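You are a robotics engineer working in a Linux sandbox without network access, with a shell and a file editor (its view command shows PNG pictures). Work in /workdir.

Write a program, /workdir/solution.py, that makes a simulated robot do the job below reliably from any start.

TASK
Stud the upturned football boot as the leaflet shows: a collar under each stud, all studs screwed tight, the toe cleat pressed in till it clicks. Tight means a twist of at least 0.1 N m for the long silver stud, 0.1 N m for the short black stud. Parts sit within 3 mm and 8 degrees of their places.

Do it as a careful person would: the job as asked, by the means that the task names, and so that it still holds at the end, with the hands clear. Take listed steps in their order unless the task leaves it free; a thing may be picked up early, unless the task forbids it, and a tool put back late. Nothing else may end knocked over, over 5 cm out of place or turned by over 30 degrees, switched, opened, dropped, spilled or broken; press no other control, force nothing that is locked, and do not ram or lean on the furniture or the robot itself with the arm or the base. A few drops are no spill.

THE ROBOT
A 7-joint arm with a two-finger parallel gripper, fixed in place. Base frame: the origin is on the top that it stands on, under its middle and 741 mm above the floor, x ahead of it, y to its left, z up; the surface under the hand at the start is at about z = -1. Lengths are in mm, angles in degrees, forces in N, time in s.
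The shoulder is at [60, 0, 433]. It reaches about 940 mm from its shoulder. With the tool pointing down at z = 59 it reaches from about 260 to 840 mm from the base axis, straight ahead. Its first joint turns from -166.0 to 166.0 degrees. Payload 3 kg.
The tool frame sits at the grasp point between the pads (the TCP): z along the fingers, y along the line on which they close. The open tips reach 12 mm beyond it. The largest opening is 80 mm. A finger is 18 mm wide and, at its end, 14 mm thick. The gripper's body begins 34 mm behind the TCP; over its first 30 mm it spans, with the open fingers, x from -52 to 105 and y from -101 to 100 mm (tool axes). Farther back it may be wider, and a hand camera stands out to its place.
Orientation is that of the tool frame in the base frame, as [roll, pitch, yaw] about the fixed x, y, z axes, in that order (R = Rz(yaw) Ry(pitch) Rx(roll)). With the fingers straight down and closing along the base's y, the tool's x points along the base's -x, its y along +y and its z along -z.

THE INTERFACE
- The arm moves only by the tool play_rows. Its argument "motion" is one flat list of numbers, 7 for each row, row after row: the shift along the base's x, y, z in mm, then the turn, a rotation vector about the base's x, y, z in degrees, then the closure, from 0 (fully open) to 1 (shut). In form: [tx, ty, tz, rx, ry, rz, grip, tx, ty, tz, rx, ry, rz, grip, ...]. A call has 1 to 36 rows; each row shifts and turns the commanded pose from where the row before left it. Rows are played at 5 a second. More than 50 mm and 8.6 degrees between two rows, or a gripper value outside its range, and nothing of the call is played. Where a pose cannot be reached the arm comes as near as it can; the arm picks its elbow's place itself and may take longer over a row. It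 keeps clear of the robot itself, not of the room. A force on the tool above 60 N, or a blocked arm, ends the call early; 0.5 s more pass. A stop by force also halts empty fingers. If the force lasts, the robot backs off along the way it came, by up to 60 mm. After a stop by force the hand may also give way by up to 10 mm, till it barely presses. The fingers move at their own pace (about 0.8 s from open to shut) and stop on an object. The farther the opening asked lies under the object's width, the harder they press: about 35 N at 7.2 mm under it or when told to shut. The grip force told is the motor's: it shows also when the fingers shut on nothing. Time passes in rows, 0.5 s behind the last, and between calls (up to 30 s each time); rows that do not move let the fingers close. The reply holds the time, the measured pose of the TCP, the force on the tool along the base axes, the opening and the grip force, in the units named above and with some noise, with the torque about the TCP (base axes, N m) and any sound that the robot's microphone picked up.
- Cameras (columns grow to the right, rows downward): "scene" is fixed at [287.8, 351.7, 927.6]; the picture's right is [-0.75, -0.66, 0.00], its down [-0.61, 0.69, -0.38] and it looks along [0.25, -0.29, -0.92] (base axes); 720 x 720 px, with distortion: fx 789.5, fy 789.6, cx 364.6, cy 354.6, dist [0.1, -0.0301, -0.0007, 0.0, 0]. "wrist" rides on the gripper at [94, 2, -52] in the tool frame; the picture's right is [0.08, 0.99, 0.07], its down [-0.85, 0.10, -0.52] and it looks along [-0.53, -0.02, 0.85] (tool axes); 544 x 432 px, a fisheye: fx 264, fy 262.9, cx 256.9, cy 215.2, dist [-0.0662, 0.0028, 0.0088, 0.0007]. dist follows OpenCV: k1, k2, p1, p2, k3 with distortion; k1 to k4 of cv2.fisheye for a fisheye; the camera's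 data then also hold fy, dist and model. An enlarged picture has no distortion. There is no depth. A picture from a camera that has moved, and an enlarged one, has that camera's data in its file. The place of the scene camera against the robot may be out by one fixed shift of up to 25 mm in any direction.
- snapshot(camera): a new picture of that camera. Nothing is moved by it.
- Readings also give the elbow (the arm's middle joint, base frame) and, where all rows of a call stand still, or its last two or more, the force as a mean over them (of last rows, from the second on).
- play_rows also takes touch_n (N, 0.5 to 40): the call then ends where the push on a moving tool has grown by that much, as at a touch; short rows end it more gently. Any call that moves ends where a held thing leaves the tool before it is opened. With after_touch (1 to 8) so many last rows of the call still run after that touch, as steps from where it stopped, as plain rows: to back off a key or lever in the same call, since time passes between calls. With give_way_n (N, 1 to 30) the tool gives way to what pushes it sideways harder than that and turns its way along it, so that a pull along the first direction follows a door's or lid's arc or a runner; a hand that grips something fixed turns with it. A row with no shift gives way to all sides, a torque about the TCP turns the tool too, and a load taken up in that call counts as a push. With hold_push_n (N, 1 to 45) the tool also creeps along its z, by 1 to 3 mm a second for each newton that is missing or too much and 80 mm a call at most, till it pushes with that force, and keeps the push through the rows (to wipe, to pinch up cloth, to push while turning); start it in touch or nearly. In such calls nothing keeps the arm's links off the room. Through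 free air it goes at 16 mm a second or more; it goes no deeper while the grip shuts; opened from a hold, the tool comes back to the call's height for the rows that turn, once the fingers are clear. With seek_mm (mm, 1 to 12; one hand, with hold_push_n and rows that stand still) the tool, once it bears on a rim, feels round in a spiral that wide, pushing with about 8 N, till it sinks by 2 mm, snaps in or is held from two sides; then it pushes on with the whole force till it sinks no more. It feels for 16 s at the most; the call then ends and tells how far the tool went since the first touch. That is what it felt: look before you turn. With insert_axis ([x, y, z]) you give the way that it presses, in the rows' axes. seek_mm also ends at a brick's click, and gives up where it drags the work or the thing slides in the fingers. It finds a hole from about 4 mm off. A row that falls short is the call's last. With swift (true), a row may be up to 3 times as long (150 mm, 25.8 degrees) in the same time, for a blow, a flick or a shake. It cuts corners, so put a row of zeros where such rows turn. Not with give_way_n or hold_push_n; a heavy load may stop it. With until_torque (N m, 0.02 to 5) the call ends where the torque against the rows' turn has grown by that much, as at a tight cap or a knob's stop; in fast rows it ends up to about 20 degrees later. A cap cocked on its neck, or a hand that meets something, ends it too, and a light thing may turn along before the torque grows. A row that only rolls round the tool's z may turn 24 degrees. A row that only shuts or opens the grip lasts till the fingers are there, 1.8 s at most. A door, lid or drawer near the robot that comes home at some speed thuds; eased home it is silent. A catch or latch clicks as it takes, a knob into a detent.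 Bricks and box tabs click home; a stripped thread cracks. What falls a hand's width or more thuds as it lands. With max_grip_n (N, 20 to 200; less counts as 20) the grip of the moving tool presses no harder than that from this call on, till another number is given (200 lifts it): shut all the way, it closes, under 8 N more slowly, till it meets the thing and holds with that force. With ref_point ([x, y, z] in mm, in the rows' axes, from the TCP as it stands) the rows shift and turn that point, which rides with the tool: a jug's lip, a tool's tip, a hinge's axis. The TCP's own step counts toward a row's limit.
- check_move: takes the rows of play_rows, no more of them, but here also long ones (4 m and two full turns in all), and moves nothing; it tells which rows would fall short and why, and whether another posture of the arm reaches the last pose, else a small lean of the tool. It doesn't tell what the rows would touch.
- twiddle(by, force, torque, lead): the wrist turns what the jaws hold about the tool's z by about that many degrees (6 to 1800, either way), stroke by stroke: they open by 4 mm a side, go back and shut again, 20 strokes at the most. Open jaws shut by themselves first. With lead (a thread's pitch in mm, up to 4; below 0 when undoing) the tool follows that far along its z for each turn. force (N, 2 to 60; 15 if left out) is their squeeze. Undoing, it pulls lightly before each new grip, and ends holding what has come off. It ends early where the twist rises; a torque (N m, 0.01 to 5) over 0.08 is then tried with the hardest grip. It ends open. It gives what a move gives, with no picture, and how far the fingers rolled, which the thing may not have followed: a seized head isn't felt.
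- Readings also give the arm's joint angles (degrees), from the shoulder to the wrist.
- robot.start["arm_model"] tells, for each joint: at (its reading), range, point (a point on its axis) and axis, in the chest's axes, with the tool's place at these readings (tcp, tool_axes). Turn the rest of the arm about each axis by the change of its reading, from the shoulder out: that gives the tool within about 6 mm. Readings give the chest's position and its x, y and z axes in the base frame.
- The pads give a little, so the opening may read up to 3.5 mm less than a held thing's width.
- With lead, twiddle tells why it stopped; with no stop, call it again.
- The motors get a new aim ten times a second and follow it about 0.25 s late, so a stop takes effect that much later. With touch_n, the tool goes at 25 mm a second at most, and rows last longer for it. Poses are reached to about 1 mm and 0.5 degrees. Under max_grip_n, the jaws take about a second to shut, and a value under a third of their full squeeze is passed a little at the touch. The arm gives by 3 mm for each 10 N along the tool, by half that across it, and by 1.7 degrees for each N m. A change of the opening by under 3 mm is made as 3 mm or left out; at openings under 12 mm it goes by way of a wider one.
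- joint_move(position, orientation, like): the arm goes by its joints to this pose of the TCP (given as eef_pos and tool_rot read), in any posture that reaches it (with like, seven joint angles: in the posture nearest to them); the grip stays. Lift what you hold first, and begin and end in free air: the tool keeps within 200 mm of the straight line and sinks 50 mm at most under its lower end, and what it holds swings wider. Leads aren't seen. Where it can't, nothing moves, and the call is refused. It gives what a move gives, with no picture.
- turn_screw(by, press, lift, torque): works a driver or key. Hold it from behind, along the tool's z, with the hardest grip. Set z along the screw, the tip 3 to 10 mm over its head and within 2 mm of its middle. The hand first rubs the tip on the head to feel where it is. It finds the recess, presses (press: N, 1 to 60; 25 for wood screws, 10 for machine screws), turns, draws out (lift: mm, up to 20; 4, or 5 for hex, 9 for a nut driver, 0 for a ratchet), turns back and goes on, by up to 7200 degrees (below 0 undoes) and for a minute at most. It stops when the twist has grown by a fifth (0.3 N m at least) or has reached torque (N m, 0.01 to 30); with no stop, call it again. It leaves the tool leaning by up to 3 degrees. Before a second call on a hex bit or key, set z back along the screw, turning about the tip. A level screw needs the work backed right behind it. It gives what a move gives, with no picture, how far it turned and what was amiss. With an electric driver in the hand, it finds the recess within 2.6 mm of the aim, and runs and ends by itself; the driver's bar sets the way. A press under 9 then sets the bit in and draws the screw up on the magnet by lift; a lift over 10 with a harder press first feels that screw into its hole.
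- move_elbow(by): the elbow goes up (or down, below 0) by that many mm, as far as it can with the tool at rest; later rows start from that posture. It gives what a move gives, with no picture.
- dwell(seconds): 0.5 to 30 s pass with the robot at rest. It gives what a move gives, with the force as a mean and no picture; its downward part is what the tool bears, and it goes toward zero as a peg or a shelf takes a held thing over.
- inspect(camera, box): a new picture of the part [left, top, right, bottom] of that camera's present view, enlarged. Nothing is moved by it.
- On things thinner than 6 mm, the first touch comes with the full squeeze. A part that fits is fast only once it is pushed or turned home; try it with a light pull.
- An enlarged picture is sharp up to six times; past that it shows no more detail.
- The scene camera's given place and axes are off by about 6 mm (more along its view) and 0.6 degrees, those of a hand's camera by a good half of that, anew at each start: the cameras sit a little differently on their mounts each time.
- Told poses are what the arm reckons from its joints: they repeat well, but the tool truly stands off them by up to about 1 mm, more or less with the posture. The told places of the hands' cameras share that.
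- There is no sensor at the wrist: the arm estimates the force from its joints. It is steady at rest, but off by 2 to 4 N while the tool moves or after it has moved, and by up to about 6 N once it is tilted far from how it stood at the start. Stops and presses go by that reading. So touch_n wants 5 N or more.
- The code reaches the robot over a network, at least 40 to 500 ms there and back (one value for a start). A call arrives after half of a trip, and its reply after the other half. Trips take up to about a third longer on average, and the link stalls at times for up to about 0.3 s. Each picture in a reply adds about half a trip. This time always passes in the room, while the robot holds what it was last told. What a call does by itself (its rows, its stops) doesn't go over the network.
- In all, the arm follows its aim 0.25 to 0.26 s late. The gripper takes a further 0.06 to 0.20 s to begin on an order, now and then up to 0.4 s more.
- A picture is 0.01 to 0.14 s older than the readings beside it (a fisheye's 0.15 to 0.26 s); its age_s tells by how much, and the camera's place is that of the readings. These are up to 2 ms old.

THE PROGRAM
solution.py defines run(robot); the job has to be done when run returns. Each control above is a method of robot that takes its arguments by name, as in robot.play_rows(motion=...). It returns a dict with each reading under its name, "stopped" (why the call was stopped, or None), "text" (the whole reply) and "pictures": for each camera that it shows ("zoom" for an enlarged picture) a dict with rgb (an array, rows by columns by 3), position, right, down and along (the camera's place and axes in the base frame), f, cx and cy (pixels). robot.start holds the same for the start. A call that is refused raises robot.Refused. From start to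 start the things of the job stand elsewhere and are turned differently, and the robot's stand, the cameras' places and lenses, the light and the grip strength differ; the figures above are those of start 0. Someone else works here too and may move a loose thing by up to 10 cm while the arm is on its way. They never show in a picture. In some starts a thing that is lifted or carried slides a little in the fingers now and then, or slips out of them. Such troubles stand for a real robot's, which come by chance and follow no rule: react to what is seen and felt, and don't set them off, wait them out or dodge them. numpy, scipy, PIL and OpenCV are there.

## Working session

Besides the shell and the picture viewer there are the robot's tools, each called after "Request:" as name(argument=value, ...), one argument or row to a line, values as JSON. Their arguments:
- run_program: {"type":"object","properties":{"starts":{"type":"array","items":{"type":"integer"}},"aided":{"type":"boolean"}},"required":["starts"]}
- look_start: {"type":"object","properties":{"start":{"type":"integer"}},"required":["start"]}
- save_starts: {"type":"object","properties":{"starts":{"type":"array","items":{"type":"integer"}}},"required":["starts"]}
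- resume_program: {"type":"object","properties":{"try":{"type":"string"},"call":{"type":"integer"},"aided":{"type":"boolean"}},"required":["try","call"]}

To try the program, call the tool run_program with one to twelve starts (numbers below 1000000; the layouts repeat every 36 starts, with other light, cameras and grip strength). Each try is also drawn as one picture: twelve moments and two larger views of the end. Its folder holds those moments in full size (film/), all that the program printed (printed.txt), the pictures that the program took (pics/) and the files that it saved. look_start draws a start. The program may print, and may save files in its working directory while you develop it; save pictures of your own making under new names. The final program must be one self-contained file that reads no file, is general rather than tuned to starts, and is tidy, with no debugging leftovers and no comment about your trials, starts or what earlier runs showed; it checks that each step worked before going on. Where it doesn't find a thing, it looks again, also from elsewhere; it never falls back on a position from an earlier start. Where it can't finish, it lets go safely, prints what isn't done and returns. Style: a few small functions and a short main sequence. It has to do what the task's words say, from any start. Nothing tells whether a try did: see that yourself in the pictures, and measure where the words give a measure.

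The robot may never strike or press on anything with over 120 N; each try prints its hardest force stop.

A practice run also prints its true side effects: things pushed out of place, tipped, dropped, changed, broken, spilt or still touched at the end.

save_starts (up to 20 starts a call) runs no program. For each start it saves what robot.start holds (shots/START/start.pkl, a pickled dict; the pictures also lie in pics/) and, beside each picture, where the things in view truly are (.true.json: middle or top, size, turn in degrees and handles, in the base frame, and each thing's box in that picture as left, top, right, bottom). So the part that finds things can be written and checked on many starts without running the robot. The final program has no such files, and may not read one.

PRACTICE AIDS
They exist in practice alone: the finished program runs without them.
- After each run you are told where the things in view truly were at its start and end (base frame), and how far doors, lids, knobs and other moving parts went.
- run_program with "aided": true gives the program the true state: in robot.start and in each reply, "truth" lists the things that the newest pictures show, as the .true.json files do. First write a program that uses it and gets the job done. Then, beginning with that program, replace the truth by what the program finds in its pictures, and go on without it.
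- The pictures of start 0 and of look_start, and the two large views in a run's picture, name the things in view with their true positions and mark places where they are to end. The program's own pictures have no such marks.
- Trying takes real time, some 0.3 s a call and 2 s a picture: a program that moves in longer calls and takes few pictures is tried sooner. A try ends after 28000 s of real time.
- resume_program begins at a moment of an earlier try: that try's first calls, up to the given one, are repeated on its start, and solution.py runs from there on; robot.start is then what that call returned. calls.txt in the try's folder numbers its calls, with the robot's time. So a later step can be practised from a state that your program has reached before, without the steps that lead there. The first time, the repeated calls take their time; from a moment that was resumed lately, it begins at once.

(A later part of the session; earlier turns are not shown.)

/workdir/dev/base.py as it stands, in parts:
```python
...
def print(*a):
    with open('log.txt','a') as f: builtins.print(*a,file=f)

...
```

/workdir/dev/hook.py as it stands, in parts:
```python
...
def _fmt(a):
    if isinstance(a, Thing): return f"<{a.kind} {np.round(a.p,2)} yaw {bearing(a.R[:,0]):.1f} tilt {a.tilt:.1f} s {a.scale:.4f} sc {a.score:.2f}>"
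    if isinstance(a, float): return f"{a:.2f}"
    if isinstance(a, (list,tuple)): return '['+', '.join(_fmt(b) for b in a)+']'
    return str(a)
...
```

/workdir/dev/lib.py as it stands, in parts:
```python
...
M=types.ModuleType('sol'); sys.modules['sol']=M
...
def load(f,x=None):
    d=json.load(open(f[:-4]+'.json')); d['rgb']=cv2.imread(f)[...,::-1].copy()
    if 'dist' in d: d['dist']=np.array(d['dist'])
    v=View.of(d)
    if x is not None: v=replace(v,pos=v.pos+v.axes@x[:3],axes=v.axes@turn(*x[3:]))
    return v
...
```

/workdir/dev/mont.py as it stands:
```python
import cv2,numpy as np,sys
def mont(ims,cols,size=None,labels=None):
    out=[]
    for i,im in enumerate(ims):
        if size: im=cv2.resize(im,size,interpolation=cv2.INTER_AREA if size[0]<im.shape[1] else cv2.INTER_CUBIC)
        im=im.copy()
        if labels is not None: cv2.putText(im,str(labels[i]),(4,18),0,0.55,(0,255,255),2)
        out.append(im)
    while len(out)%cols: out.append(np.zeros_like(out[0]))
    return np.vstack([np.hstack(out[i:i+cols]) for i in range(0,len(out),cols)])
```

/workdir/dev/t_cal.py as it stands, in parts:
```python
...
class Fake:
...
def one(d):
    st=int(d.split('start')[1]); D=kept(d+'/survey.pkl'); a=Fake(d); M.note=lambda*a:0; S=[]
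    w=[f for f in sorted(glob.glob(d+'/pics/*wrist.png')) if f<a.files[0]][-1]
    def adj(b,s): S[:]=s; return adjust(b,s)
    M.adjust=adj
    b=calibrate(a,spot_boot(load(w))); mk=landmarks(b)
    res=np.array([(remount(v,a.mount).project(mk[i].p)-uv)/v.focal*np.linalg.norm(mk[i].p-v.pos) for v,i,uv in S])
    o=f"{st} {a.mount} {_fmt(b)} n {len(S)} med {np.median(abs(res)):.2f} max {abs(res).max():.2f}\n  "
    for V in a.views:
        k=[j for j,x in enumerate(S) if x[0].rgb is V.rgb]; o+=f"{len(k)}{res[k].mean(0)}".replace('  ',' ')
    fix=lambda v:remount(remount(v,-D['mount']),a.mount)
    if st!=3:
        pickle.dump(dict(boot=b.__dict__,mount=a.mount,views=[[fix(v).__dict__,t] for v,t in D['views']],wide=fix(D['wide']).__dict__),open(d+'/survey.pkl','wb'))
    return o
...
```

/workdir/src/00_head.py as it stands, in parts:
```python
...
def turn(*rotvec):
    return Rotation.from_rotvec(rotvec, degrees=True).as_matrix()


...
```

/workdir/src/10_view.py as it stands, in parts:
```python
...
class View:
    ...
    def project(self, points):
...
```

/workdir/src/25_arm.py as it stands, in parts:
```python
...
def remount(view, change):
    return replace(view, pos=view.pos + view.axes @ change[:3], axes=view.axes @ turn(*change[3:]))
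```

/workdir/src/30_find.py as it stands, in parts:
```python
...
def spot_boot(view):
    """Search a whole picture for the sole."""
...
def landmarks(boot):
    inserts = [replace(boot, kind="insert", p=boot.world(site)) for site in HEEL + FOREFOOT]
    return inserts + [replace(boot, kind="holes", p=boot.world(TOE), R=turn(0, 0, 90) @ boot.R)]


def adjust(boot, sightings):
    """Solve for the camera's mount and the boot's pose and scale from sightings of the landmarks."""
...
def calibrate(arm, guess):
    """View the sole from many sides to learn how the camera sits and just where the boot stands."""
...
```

View /workdir/view/a.png

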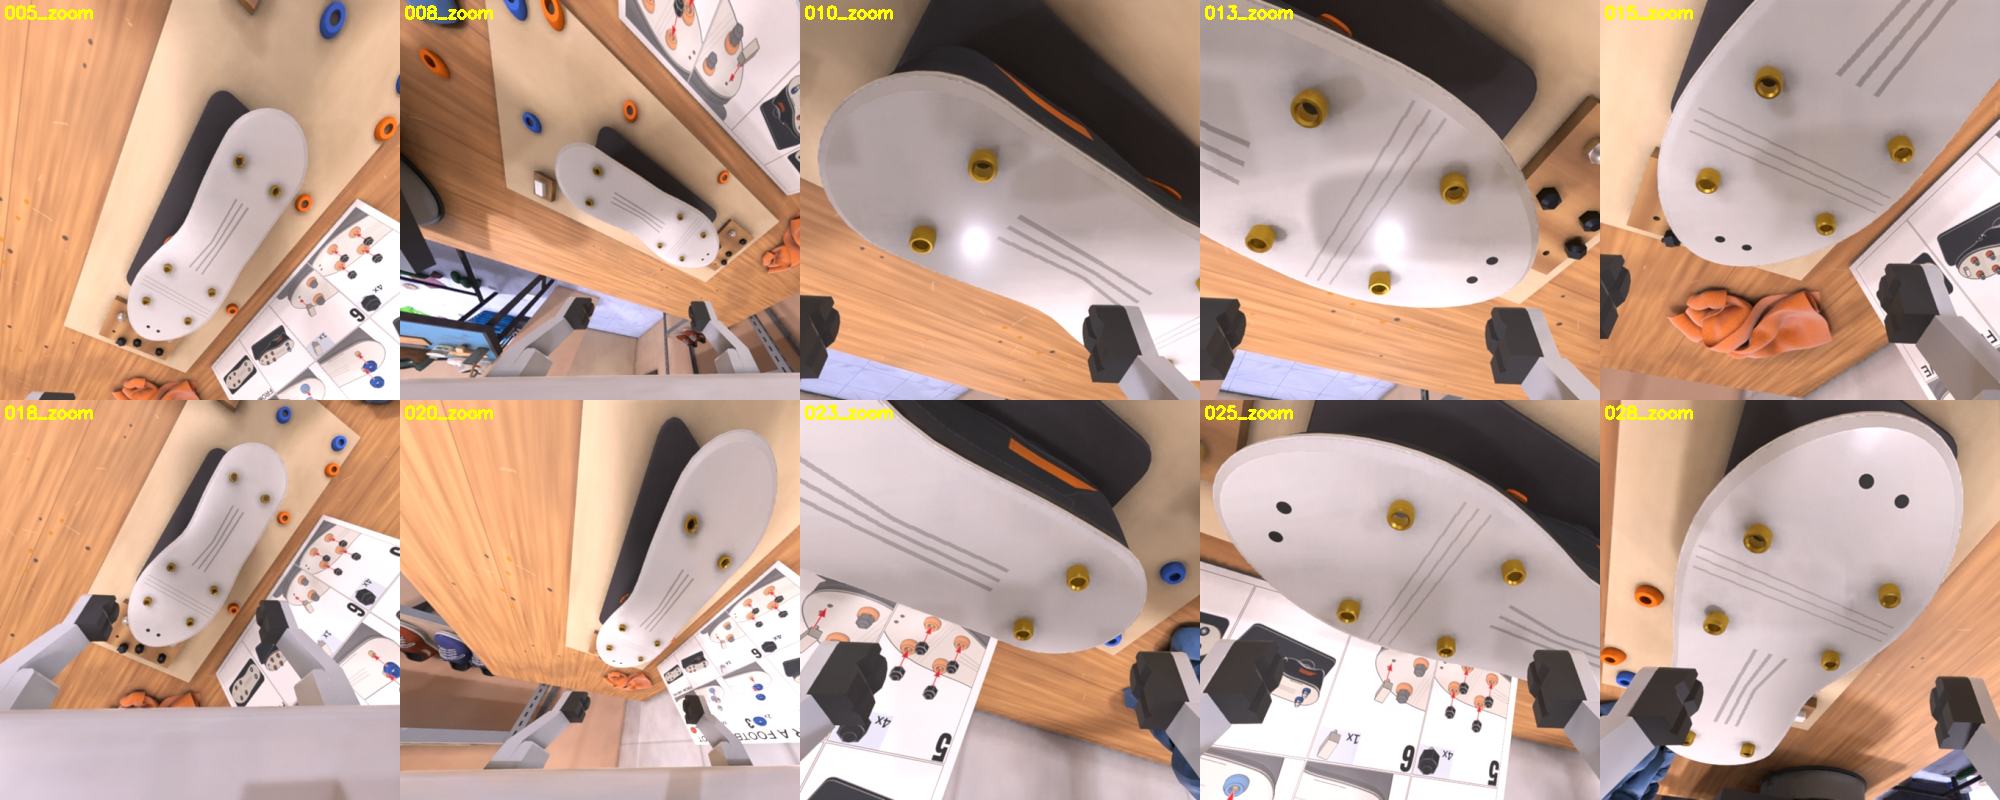

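```bash
cd /workdir/dev; cat > t_cal2.py <<'EOF'
from truth import *
from lib import _fmt
cv2.setNumThreads(1)
exec(open('t_cal.py').read().split('def one')[0])
def one(st):
    d=f'../runs/013_start{st}'; a=Fake(d); log=[]; M.note=lambda*a:log.append(' '.join(map(_fmt,a))); S=[]
    w=[f for f in sorted(glob.glob(d+'/pics/*wrist.png')) if f<a.files[0]][-1]
    def adj(b,s): S[:]=s; return adjust(b,s)
    M.adjust=adj; g=spot_boot(load(w))
    try: boot=calibrate(a,g)
    except Trouble: return f'{st} FAIL {_fmt(g)}\n'+'\n'.join(log[:3])
    o=f'{st} guess {_fmt(g)}'
    for name,ex in(('plain',[0,0,0,0,0]),('eps',[1,1,0,0,0]),('tilt',[0,0,1,1,0]),('focal',[0,0,0,0,1]),('all',[1,1,1,1,1])):
        def ch(x): return replace(boot,p=boot.p+x[6:9],R=turn(x[13],x[14],x[9])@boot.R,scale=boot.scale+x[10]/100)
        def rm(v,x): v=remount(v,x[:6]); return replace(v,axes=turn(x[11],x[12],0)@v.axes,focal=v.focal*(1+x[15]/100))
        def res(x):
            mk=landmarks(ch(x)); return np.ravel([(rm(v,x).project(mk[i].p)-uv)/v.focal*np.linalg.norm(mk[i].p-v.pos) for v,i,uv in S])
        def f(x): m=res(x)/.2; return np.r_[m/(1+m*m)**.25,x/np.r_[4,4,5,.5,.5,.5,30,30,10,10,3,np.array(ex)*.5+1e-5]]
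        x=least_squares(f,np.r_[a.mount,np.zeros(10)]).x; r=abs(res(x))
        o+=f"\n  {name:6}n{len(S)} {np.median(r):.3f} {np.percentile(r,90):.2f} {x[:6]} {ch(x).p} {ch(x).scale:.4f} {x[11:]}"
    return o
from multiprocessing import Pool
print('\n'.join(Pool(2).map(one,[0,7,17,20,21,28,33],1)))
EOF
OMP_NUM_THREADS=1 python3 t_cal2.py
```

```text
0 guess <boot [501.71 101.02 114.7 ] yaw -134.0 tilt 0.0 s 0.9250 sc 0.86>
  plain n56 0.158 0.59 [-2.21  0.7  -3.29 -0.33  0.09 -0.06] [505.7  101.69 116.88] 0.9365 [-0.  0. -0. -0.  0.]
  eps   n56 0.171 0.52 [-2.03  0.87 -3.35 -0.29  0.03 -0.02] [505.8  101.24 116.99] 0.9353 [-0.13 -0.06 -0.    0.    0.  ]
  tilt  n56 0.161 0.60 [-2.21  0.65 -3.3  -0.35  0.09 -0.07] [505.69 101.69 116.88] 0.9365 [-0.    0.   -0.06 -0.07  0.  ]
  focal n56 0.158 0.61 [-2.21  0.64 -3.67 -0.35  0.1  -0.06] [505.71 101.68 116.86] 0.9365 [-0.    0.   -0.   -0.    0.23]
  all   n56 0.156 0.52 [-2.06  0.81 -3.81 -0.31  0.03 -0.01] [505.82 101.17 117.03] 0.9354 [-0.16 -0.05 -0.24 -0.13  0.23]
7 guess <boot [264.34 292.85 133.3 ] yaw -89.4 tilt 0.0 s 1.0750 sc 0.58>
  plain n54 0.229 0.84 [-1.96 -0.56  0.41  0.36 -0.45 -0.61] [273.38 282.57 129.09] 1.0792 [ 0. -0. -0. -0. -0.]
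  eps   n54 0.229 0.84 [-1.95 -0.52  0.44  0.39 -0.45 -0.59] [273.51 282.57 129.09] 1.0791 [ 0.01 -0.05 -0.   -0.   -0.  ]
  tilt  n54 0.231 0.89 [-1.97 -0.54  0.42  0.37 -0.44 -0.61] [273.38 282.57 129.06] 1.0792 [ 0.   -0.   -0.02 -0.12 -0.  ]
  focal n54 0.234 0.81 [-1.92 -0.54  0.55  0.36 -0.46 -0.61] [273.38 282.57 129.14] 1.0791 [ 0.   -0.   -0.   -0.   -0.12]
  all   n54 0.228 0.90 [-1.88 -0.46  0.64  0.43 -0.48 -0.58] [273.64 282.62 129.04] 1.0794 [ 0.03 -0.11  0.01 -0.27 -0.14]
17 FAIL <boot [819.89 312.93 112.84] yaw 24.3 tilt 0.0 s 0.9100 sc 0.25>
calib 0 [0. 0. 0. 0. 0. 0.] <boot [819.89 312.93 112.84] yaw 24.3 tilt 0.0 s 0.9100 sc 0.25>
calib 0 [0. 0. 0. 0. 0. 0.] <boot [819.89 312.93 112.84] yaw 24.3 tilt 0.0 s 0.9100 sc 0.25>
calib 0 [0. 0. 0. 0. 0. 0.] <boot [819.89 312.93 112.84] yaw 24.3 tilt 0.0 s 0.9100 sc 0.25>
20 guess <boot [288.67 361.49 125.86] yaw -93.7 tilt 0.0 s 1.0150 sc 0.91>
  plain n54 0.119 0.60 [-1.78  2.24  6.28  0.47  0.18 -0.01] [290.82 363.93 120.89] 1.0234 [-0.  0.  0. -0.  0.]
  eps   n54 0.116 0.59 [-1.79  2.22  6.28  0.46  0.18 -0.02] [290.8  363.91 120.89] 1.0234 [-0.01  0.01  0.   -0.    0.  ]
  tilt  n54 0.131 0.59 [-1.79  2.2   6.33  0.47  0.18 -0.02] [290.81 363.93 120.85] 1.0235 [-0.   -0.    0.01 -0.13  0.  ]
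  focal n54 0.113 0.59 [-1.8   2.16  5.97  0.45  0.19 -0.  ] [290.84 363.92 120.82] 1.0235 [-0.    0.   -0.   -0.    0.23]
  all   n54 0.126 0.58 [-1.82  2.12  5.99  0.45  0.19 -0.01] [290.87 363.87 120.77] 1.0236 [-0.02 -0.02 -0.02 -0.16  0.24]
21 guess <boot [454.71 156.03 116.56] yaw -134.5 tilt 0.0 s 0.9400 sc 0.86>
  plain n56 0.153 0.91 [ 0.73  2.37 -0.29 -0.42 -0.18  0.31] [460.62 155.94 115.53] 0.9445 [ 0.  0. -0. -0.  0.]
  eps   n56 0.148 0.91 [ 0.72  2.39 -0.26 -0.42 -0.17  0.3 ] [460.58 156.04 115.54] 0.9444 [ 0.03  0.01 -0.   -0.    0.  ]
  tilt  n56 0.144 0.89 [ 0.71  2.43 -0.28 -0.41 -0.17  0.31] [460.61 155.95 115.57] 0.9443 [ 0.    0.   -0.13 -0.11  0.  ]
  focal n56 0.153 0.91 [ 0.73  2.37 -0.3  -0.42 -0.18  0.31] [460.62 155.94 115.52] 0.9445 [ 0.    0.   -0.   -0.    0.01]
  all   n56 0.139 0.90 [ 0.72  2.43 -0.29 -0.4  -0.17  0.31] [460.6  156.   115.56] 0.9443 [ 0.02  0.   -0.1  -0.1   0.02]
28 guess <boot [516.32 272.29 116.56] yaw -6.1 tilt 0.0 s 0.9400 sc 0.75>
  plain n55 0.113 0.36 [ 0.76 -0.27 -2.07 -0.13  0.34 -0.12] [524.04 272.65 115.68] 0.9533 [-0. -0. -0.  0. -0.]
  eps   n55 0.113 0.35 [ 0.71 -0.23 -2.05 -0.13  0.36 -0.13] [524.09 272.58 115.7 ] 0.9531 [-0.03 -0.01 -0.    0.   -0.  ]
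  tilt  n55 0.106 0.35 [ 0.76 -0.3  -2.07 -0.13  0.34 -0.12] [524.04 272.66 115.65] 0.9535 [-0.   -0.   -0.1   0.03 -0.  ]
  focal n55 0.113 0.36 [ 0.76 -0.26 -2.   -0.13  0.34 -0.11] [524.04 272.66 115.69] 0.9533 [-0.   -0.   -0.    0.   -0.05]
  all   n55 0.113 0.33 [ 0.7  -0.23 -1.94 -0.13  0.36 -0.13] [524.07 272.54 115.74] 0.9530 [-0.04 -0.   -0.15  0.04 -0.07]
33 guess <boot [520.68 284.78 131.44] yaw 3.3 tilt 0.0 s 1.0600 sc 0.80>
  plain n50 0.221 1.00 [ 4.64 -1.24  3.78 -0.24  0.52  0.15] [527.93 294.   126.89] 1.0697 [-0. -0. -0.  0.  0.]
  eps   n50 0.202 0.85 [ 4.36 -1.29  3.6  -0.23  0.65  0.07] [528.02 293.48 126.78] 1.0703 [-0.16 -0.06 -0.    0.    0.  ]
  tilt  n50 0.217 0.95 [ 4.65 -1.26  3.84 -0.24  0.51  0.14] [527.96 293.99 126.9 ] 1.0694 [-0.   -0.   -0.12  0.02  0.  ]
  focal n50 0.216 0.97 [ 4.67 -1.3   3.66 -0.23  0.51  0.15] [527.92 293.99 126.76] 1.0697 [-0.   -0.   -0.    0.    0.13]
  all   n50 0.195 0.82 [ 4.37 -1.29  3.4  -0.27  0.64  0.01] [527.96 293.25 126.98] 1.0689 [-0.23 -0.01 -0.37  0.06  0.25]
```

```bash
cd /workdir && ls && ls src dev runs && cat mk.sh && cat src/00_head.py src/10_view.py
```

```text
__pycache__
dev
mk.sh
pics
runs
shots
solution.py
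src
start0
view
dev:
ba0.py
base.py
dims.py
dims2.py
e1.py
e2.py
e3.py
e4.py
e5.py
e6.py
e7.py
e8.py
hook.py
lay.py
lay2.py
lib.py
mont.py
mz.py
ortho.py
sole.py
t_boot.py
t_cal.py
t_cal2.py
t_surv.py
truth.py
x1.py

runs:
003_start0
006_start0
006_start6
007_start0
008_start0
009_start0
010_start0
011_start0
012_start0
013_start0
013_start17
013_start20
013_start21
013_start28
013_start3
013_start33
013_start7

src:
00_head.py
10_view.py
20_shapes.py
25_arm.py
30_find.py
40_bench.py
#!/bin/bash
cd /workdir; cat src/*.py $1 dev/hook.py > solution.py; python3 -m py_compile solution.py && wc -l solution.py
"""Stud an upturned football boot: collars, screwed studs and a pressed-in toe cleat.

Lengths are in mm, angles in degrees.  All things are found by matching edge models to the
pictures.  The models are drawn at scale 1; the scale of the set is measured on the boot.
"""
import itertools
from dataclasses import dataclass, replace

import cv2
import numpy as np
from scipy import ndimage
from scipy.optimize import least_squares
from scipy.spatial import ConvexHull
from scipy.spatial.transform import Rotation

UP = np.array([0.0, 0.0, 1.0])


class Trouble(Exception):
    """A step did not work."""


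def turn(*rotvec):
    return Rotation.from_rotvec(rotvec, degrees=True).as_matrix()


def unit(v):
    return v / (np.linalg.norm(v, axis=-1, keepdims=True) + 1e-12)


def bearing(v):
    return float(np.degrees(np.arctan2(v[1], v[0])))


def wrap(angle, period=360):
    return (angle + period / 2) % period - period / 2


def grid(*axes):
    return np.array(list(itertools.product(*axes)), float)


# ---------------------------------------------------------------- pictures

@dataclass
class View:
    """A picture with its camera.  The columns of `axes` are right, down and along."""
    rgb: np.ndarray
    pos: np.ndarray
    axes: np.ndarray
    focal: np.ndarray
    centre: np.ndarray
    model: str = None
    dist: np.ndarray = None

    @classmethod
    def of(cls, pic):
        axes = Rotation.from_matrix(np.c_[pic["right"], pic["down"], pic["along"]]).as_matrix()
        return cls(pic["rgb"], np.array(pic["position"], float), axes,
                   np.array([pic["f"], pic.get("fy", pic["f"])]), np.array([pic["cx"], pic["cy"]]),
                   pic.get("model"), pic.get("dist"))

    def project(self, points):
        q = (points - self.pos) @ self.axes
        k = self.dist
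        if self.model == "fisheye":
            t = np.arctan2(np.hypot(q[..., :1], q[..., 1:2]), q[..., 2:])
            xy = unit(q[..., :2]) * t * np.polyval([*k[::-1], 1], t * t)
        else:
            xy = q[..., :2] / np.maximum(q[..., 2:], 1.0)
            if k is not None:
                r2 = np.minimum((xy * xy).sum(-1, keepdims=True), 1.0)
                skew = np.array([k[3], k[2]])
                xy = xy * (np.polyval([k[4], k[1], k[0], 1], r2) + 2 * (xy @ skew)[..., None]) + r2 * skew
        return self.centre + self.focal * xy

    def at_height(self, point, z):
        """The point at height z on the line of sight through `point`."""
        return self.pos + (point - self.pos) * (z - self.pos[2]) / (point[2] - self.pos[2])

    def patch(self, middle, half, mm, from_above=False):
        """The view round a point, free of distortion, at `mm` a pixel; NaN where nothing is seen."""
        along = -UP if from_above else unit(middle - self.pos)
        right = np.array([1.0, 0, 0]) if from_above else unit(np.cross(self.axes[:, 1], along))
        axes = np.c_[right, np.cross(along, right), along]
        n = int(half / mm)
        steps = np.arange(-n, n + 1) * mm
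        uv = self.project(middle + steps[None, :, None] * axes[:, 0] + steps[:, None, None] * axes[:, 1])
        shrink = np.linalg.norm(uv[n, n + 1] - uv[n, n])
        source = cv2.GaussianBlur(self.rgb.astype(np.float32), (0, 0), float(np.clip(0.35 * shrink, 0.3, 4)))
        rgb = cv2.remap(source, uv.astype(np.float32), None, cv2.INTER_LINEAR, borderValue=[np.nan] * 3)
        q = (middle - self.pos) @ axes
        return View(rgb, self.pos, axes, np.full(2, q[2] / mm), n - q[:2] / mm)

    def gradients(self, blur):
        shade = cv2.GaussianBlur(np.log(self.rgb + 12), (0, 0), blur)
        return [np.nan_to_num(g) for g in np.gradient(shade, axis=(1, 0))]

    def edge_field(self, blur, faint=0.03):
        """Edge directions as vectors of doubled angle, of length 1 on any clear edge."""
        gx, gy = self.gradients(blur)
        return doubled(gx, gy).sum(2) / ((gx * gx + gy * gy).sum(2, keepdims=True) + np.float32(faint ** 2))


def doubled(x, y):
    return np.stack([x * x - y * y, 2 * x * y], -1)


def sample(image, uv):
    return cv2.remap(image, uv.astype(np.float32), None, cv2.INTER_LINEAR)


# ---------------------------------------------------------------- edge models

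def ring(radius, z, sides=32, x=0.0, y=0.0):
    a = np.arange(sides) * 2 * np.pi / sides
    return np.c_[x + radius * np.cos(a), y + radius * np.sin(a), np.full(sides, z)]


def lathe(*profile, **where):
    return np.vstack([ring(radius, z, **where) for radius, z in profile])


def planes_of(corners):
    return np.unique(ConvexHull(corners).equations.round(5), axis=0)


def outside(planes, points):
    """How far points lie outside a convex solid."""
    return (points @ planes[:, :3].T + planes[:, 3]).max(-1)


def hidden_by(planes, points, eye):
    """Which points a convex solid, given by its planes, hides from the eye."""
    rate = (eye - points) @ planes[:, :3].T + 1e-9
    t = -(points @ planes[:, :3].T + planes[:, 3] + 0.15) / rate
    return np.where(rate < 0, t, 0).max(-1) < np.where(rate > 0, t, 1).min(-1)


class Shape:
    """Edges of convex solids, and flat loops (points, +1 or -1 for the side that they show to)."""

    def __init__(self, solids, loops=(), step=1.0, inner=0.7):
        self.inner = inner
        self.corners = np.vstack([*solids, *(loop for loop, _ in loops)])
        self.radius = np.linalg.norm(self.corners, axis=1).max()
        self.solids, lines = [], []
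        for solid in solids:
            hull = ConvexHull(solid)
            self.solids.append(planes_of(solid))
            normals = hull.equations[:, :3]
            for i, k in np.argwhere(hull.neighbors > np.arange(len(normals))[:, None]):
                n, m = normals[i], normals[hull.neighbors[i, k]]
                if n @ m < 0.9999:
                    lines.append((*solid[np.delete(hull.simplices[i], k)], n, m, n @ m < 0.7))
        for loop, side in loops:
            lines += [(a, b, UP * side, UP * side, True) for a, b in zip(loop, np.roll(loop, 1, 0))]
        rows = []
        for a, b, n, m, sharp in lines:
            count = max(1, round(np.linalg.norm(b - a) / step))
            rows += [(a + (b - a) * (i + 0.5) / count, (b - a) / count, n, m, sharp) for i in range(count)]
        self.points, self.runs, self.left, self.right, self.sharp = map(np.array, zip(*rows))


@dataclass
class Thing:
    kind: str
    p: np.ndarray
    R: np.ndarray
    scale: float
    score: float = 0.0

    def world(self, points):
        return self.p + self.scale * np.asarray(points) @ self.R.T

    def local(self, points):
        return (points - self.p) @ self.R / self.scale

    def carry(self, other, to):
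        """Where another thing ends if it rides along while this one moves to a new pose."""
        return replace(other, p=to.world(self.local(other.p)), R=to.R @ self.R.T @ other.R)

    @property
    def middle(self):
        return self.world([0, 0, 4])

    @property
    def tilt(self):
        return float(np.degrees(np.arccos(np.clip(self.R[2, 2], -1, 1))))

    def edges(self, view, screens=()):
        """Visible edge samples: places, pixels, normals in the picture and weights."""
        shape, eye = SHAPES[self.kind], self.local(view.pos)
        a, b = [((eye - shape.points) * n).sum(1) > 0 for n in (shape.left, shape.right)]
        seen = np.flatnonzero((a ^ b) | (a & shape.sharp))
        for planes in shape.solids:
            seen = seen[~hidden_by(planes, shape.points[seen], eye)]
        for planes in screens:
            seen = seen[~hidden_by(planes, self.world(shape.points[seen]), view.pos)]
        points = self.world(shape.points[seen])
        uv = view.project(points)
        run = view.project(self.world(shape.points[seen] + shape.runs[seen])) - uv
        sight = unit(shape.points[seen] - eye)
        aside = shape.points[seen] + 40 * sight + [[[0.6]], [[-0.6]]] * unit(np.cross(shape.runs[seen], sight))
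        inner = np.all(sum(hidden_by(planes, aside, eye) for planes in shape.solids), axis=0)
        return points, uv, unit(run[:, ::-1] * [1, -1]), np.hypot(*run.T) * np.where(inner, shape.inner, 1.0)


def best(things):
    return max(things, key=lambda thing: thing.score)


def slide(patch, field, thing, screens=()):
    """Shift a thing across a patch to where its edges match the edge field best."""
    _, uv, normal, weight = thing.edges(patch, screens)
    if len(uv) < 6 or np.ptp(uv, axis=0).max() > len(field) - 3:
        return replace(thing, score=0.0)
    corner = np.floor(uv.min(0))
    u, v = (uv - corner).round().astype(int).T
    template = np.zeros((v.max() + 1, u.max() + 1, 2), np.float32)
    np.add.at(template, (v, u), doubled(*normal.T) * weight[:, None] / weight.sum())
    _, score, _, place = cv2.minMaxLoc(cv2.matchTemplate(field, template, cv2.TM_CCORR))
    mm = (thing.p - patch.pos) @ patch.axes[:, 2] / patch.focal[0]
    return replace(thing, p=thing.p + patch.axes[:, :2] @ (place - corner) * mm, score=score)


def match(view, guesses, reach, mm, screens=()):
    """Look for a thing within `reach` of some guesses; gives them shifted, the best first."""
    half = SHAPES[guesses[0].kind].radius * guesses[0].scale + reach
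    patch = view.patch(guesses[0].p, half, mm)
    field = patch.edge_field(1.1)
    found = [(slide(patch, field, guess, screens), guess.p[2]) for guess in guesses]
    return sorted((replace(t, p=view.at_height(t.p, z)) for t, z in found), key=lambda t: -t.score)


def refine(view, thing, freedom, mm, screens=()):
    """Fit a thing's edges to the picture.  Each row of `freedom` is a shift and a turn that it may make."""
    patch = view.patch(thing.p, SHAPES[thing.kind].radius * thing.scale * 1.2 + 16 * mm, mm)
    gx, gy = patch.gradients(0.9)
    offsets = np.arange(-8, 8.1, 0.25)
    start, x = thing, np.zeros(len(freedom))
    for width in (5, 4, 3, 2.5, 2, 2, 2):
        points, uv, normal, weight = thing.edges(patch, screens)
        if len(uv) < 6:
            return replace(thing, score=0.0)
        line = uv[:, None] + offsets[:, None] * normal[:, None]
        across = sample(gx, line) * normal[:, :1, None] + sample(gy, line) * normal[:, 1:, None]
        strength = np.linalg.norm(across, axis=2)
        peaks = (strength == ndimage.maximum_filter1d(strength, 7)) * strength ** 2 / (strength ** 2 + 0.03 ** 2)
        peaks *= np.exp(-0.5 * (offsets / width) ** 2)
        miss = offsets[peaks.argmax(1)]
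        trust = weight * mm * peaks.max(1) / (1 + (2.5 * miss / width) ** 2)
        moves = freedom[:, None, :3] + np.cross(np.radians(freedom[:, None, 3:]), points - thing.p)
        slope = ((patch.project(points + 0.01 * moves) - uv) * normal).sum(2) * 100
        x += np.linalg.solve(slope * trust @ slope.T + np.eye(len(x)), slope @ (trust * miss) - x)
        thing = replace(start, p=start.p + x @ freedom[:, :3], R=turn(*x @ freedom[:, 3:]) @ start.R)
    return replace(thing, score=agreement(patch.edge_field(0.9, 0.02), uv, normal, weight))


def agreement(field, uv, normal, weight):
    """The share of a model's edges that the picture bears out, in the direction where that is least."""
    met = (sample(field, uv[None])[0] * doubled(*normal.T)).sum(1)
    spread = normal.T * weight
    return float(np.linalg.eigvals(np.linalg.solve(spread @ normal + np.eye(2), spread * met @ normal)).real.min())


def freedom(shift, turns, axes=np.eye(3)):
    """How far a fit may shift along and turn about each of three axes."""
    return np.diag([*shift, *turns]) @ np.kron(np.eye(2), axes.T)
```

```bash
cd /workdir && cat src/20_shapes.py src/25_arm.py
```

```text
# ---------------------------------------------------------------- the things of the job

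def stud_shape(*crown, inner):
    return Shape([lathe((8.55, 0), (8.55, 8.4), sides=6), lathe((7.2, 8.4), *crown),
                  lathe((2.4, -SHANK), (2.4, 0), sides=16)], [(ring(*crown[-1]), 1)], inner=inner)


def cleat_shape():
    corner = [(0.6, 0), (1.7, 0.8), (2, 2), (2, 10), (1.7, 11.2), (0.6, 12)]
    body = np.vstack([lathe(*corner, sides=12, x=x, y=y) for x, y in grid((-10.6, 10.6), (-4.1, 4.1))])
    return Shape([body, *(lathe((1.2, -PIN), (2.1, 2 - PIN), (2.1, 0), sides=16, x=x) for x in (-7, 7))])


# The boot's frame lies in the sole, x toward the toe.  A part's frame lies in the face that it sits on.
SHANK, PIN, INSERT, COLLAR = 7.0, 8.0, 5.8, 8.1
TABLE, BOARD, PLATE, RACK = -124, -112, -104, -98.5
HEEL = [(-90, 20, 0), (-90, -20, 0)]
FOREFOOT = [(26, 29.3, 0), (76, 26.7, 0), (26, -26.7, 0), (76, -29.3, 0)]
TOE = (112.2, -4, 0)
SOLE = np.array([(x, y, 0) for x, y in [
    (-133, 0), (-130, 14), (-122, 27), (-111, 35), (-100, 37.5), (-15, 41), (25, 47.3), (50, 49), (75, 47),
    (100, 37.4), (120, 21.7), (130, 8), (133.5, -7), (130, -22), (120, -33), (100, -45), (80, -50.5), (62, -51.6),
    (40, -49.8), (20, -44.7), (-6, -37), (-20, -34.7), (-75, -39), (-100, -39.3), (-112, -36), (-122, -28),
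    (-130, -16)]])
TRAYS = [grid((-280, 280), (-130, 130), (TABLE, BOARD)), grid((163, 253), (-68, 68), (BOARD, RACK)),
         grid((-225, -195), (-107, -63), (BOARD, RACK))]
SLOTS = np.r_[grid((185, 231), (-46, 0, 46), [RACK]), [(-210, -85, RACK)]]
SHAPES = {
    "board": Shape(TRAYS, step=4),
    "leaflet": Shape([], [(np.array([(-210, 0, 2), (210, 0, 2), (210, 72, 126), (-210, 72, 126)]), 1)], step=4),
    "boot": Shape([lathe((4.5, 0), (4.5, INSERT), sides=10, x=x, y=y) for x, y, _ in HEEL + FOREFOOT],
                  [(SOLE, 1)] + [(ring(2.5, 0, 8, TOE[0], TOE[1] + y), 1) for y in (-7, 7)], step=2.5),
    "insert": Shape([lathe((4.5, 0), (4.5, INSERT))], [(ring(2.6, INSERT - 0.5), 1)]),
    "holes": Shape([], [(ring(2.5, 0, x=x), 1) for x in (-7, 7)]),
    "blue collar": Shape([lathe((11.3, 0), (11.3, 3.8), (8.9, COLLAR))], [(ring(5.1, COLLAR), 1), (ring(5.1, 0), -1)]),
    "silver stud": stud_shape((6.2, 13), (4.1, 16.1), inner=0.8),
    "black stud": stud_shape((5.7, 10.5), (4, 11.9), inner=0.25),
    "cleat": cleat_shape(),
}
SHAPES["orange collar"] = SHAPES["blue collar"]


# ---------------------------------------------------------------- the arm

SHOULDER = np.array([60.0, 0.0, 433.0])
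TIP = 12.0


def tool_axes(heading, pitch=0.0):
    """Fingers down, the camera toward `heading`; a positive pitch raises the camera."""
    return turn(0, 0, heading) @ turn(0, -pitch, 0) @ np.diag([1, -1, -1])


def hand_at(p, R):
    return Thing("hand", np.asarray(p, float), R, 1.0)


def raised(thing, height):
    return replace(thing, p=thing.p + height * UP)


def to_polar(hand):
    """Azimuth, radius, height, two angles of lean, and the last joint's spin from the middle of its range."""
    azimuth = bearing(hand.p - SHOULDER)
    R = turn(0, 0, -azimuth) @ hand.R
    lean = unit(np.cross(R[:, 2], UP)) * (180 - hand.tilt)
    spin = wrap(225 - bearing(turn(*-lean) @ R[:, 0]))
    return np.array([azimuth, np.hypot(*(hand.p - SHOULDER)[:2]), hand.p[2], *lean[:2], spin])


def from_polar(azimuth, radius, z, lean_x, lean_y, spin):
    about = turn(0, 0, azimuth)
    return hand_at(SHOULDER * [1, 1, 0] + about @ [radius, 0, z], about @ turn(lean_x, lean_y, 0) @ tool_axes(225 - spin))


def stretch(hand):
    """The distance from shoulder to wrist that a pose asks for."""
    flange = hand.world([0, 0, -207]) - SHOULDER
    return np.linalg.norm(flange - 88 * unit(flange - (flange @ hand.R[:, 2]) * hand.R[:, 2]))


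def route(start, goal, height):
    """Poses up to a height, round the base and down again; near the base the hand leans out to spare the elbow."""
    corners = np.array([to_polar(hand) for hand in (start, start, goal, goal)])
    corners[1:3, 2] = max(height, start.p[2], goal.p[2])
    poses = []
    for a, b in zip(corners, corners[1:]):
        for q in np.linspace(a, b, int(np.linalg.norm((b - a) / [3, 35, 35, 5, 5, 7])) + 2)[1:]:
            while stretch(from_polar(*q)) < 250 and q[4] < 40:
                q[4] += 2
            poses.append(from_polar(*q))
    return poses[:-1] + [goal]


class Arm:
    def __init__(self, robot):
        self.robot, self.reply = robot, robot.start
        self.aim, self.gap = self.hand, self.opening
        view = View.of(robot.start["pictures"]["wrist"])
        self.lens = replace(view, pos=self.hand.local(view.pos), axes=self.hand.R.T @ view.axes)
        self.mount = np.zeros(6)

    @property
    def hand(self):
        return hand_at(self.reply["eef_pos"], Rotation.from_euler("xyz", self.reply["tool_rot"], True).as_matrix())

    @property
    def opening(self):
        return self.reply["opening"]

    def play(self, steps, **options):
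        """Play shifts and turns; tells whether they were stopped."""
        for i in range(0, len(steps), 36):
            motion = [float(x) for step in steps[i:i + 36] for x in (*step, max(0, 1 - self.gap / 80))]
            self.reply = self.robot.play_rows(motion=motion, **options)
            if self.reply["stopped"]:
                self.aim = self.hand
                return True
        return False

    def follow(self, poses, step=45, rest=0, **options):
        steps = []
        for pose in poses:
            move = np.r_[pose.p - self.aim.p, Rotation.from_matrix(pose.R @ self.aim.R.T).as_rotvec(True)]
            count = int(max(np.linalg.norm(move[:3]) / step, np.linalg.norm(move[3:]) / 8.4)) + 1
            steps += [move / count] * count
            self.aim = pose
        return self.play(steps + [np.zeros(6)] * rest, **options)

    def jaws(self, gap, force=20):
        self.gap = gap
        self.play([np.zeros(6)] * 2, max_grip_n=force)

    def look(self, point=None, half=30):
        """The wrist camera's picture, or an enlarged one of `half` mm to each side of a point."""
        if point is None:
            return remount(View.of(self.robot.snapshot(camera="wrist")["pictures"]["wrist"]), self.mount)
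        size = np.array(self.lens.rgb.shape[1::-1])
        spot = self.hand.local(point)
        reach = np.clip(self.lens.focal[0] * np.arctan(half / np.linalg.norm(spot - self.lens.pos)), 40, 170)
        middle = np.clip(self.lens.project(spot), reach, size - reach)
        reply = self.robot.inspect(camera="wrist", box=[int(x) for x in (*(middle - reach), *(middle + reach))])
        return remount(View.of(reply["pictures"]["zoom"]), self.mount)


def remount(view, change):
    return replace(view, pos=view.pos + view.axes @ change[:3], axes=view.axes @ turn(*change[3:]))
```

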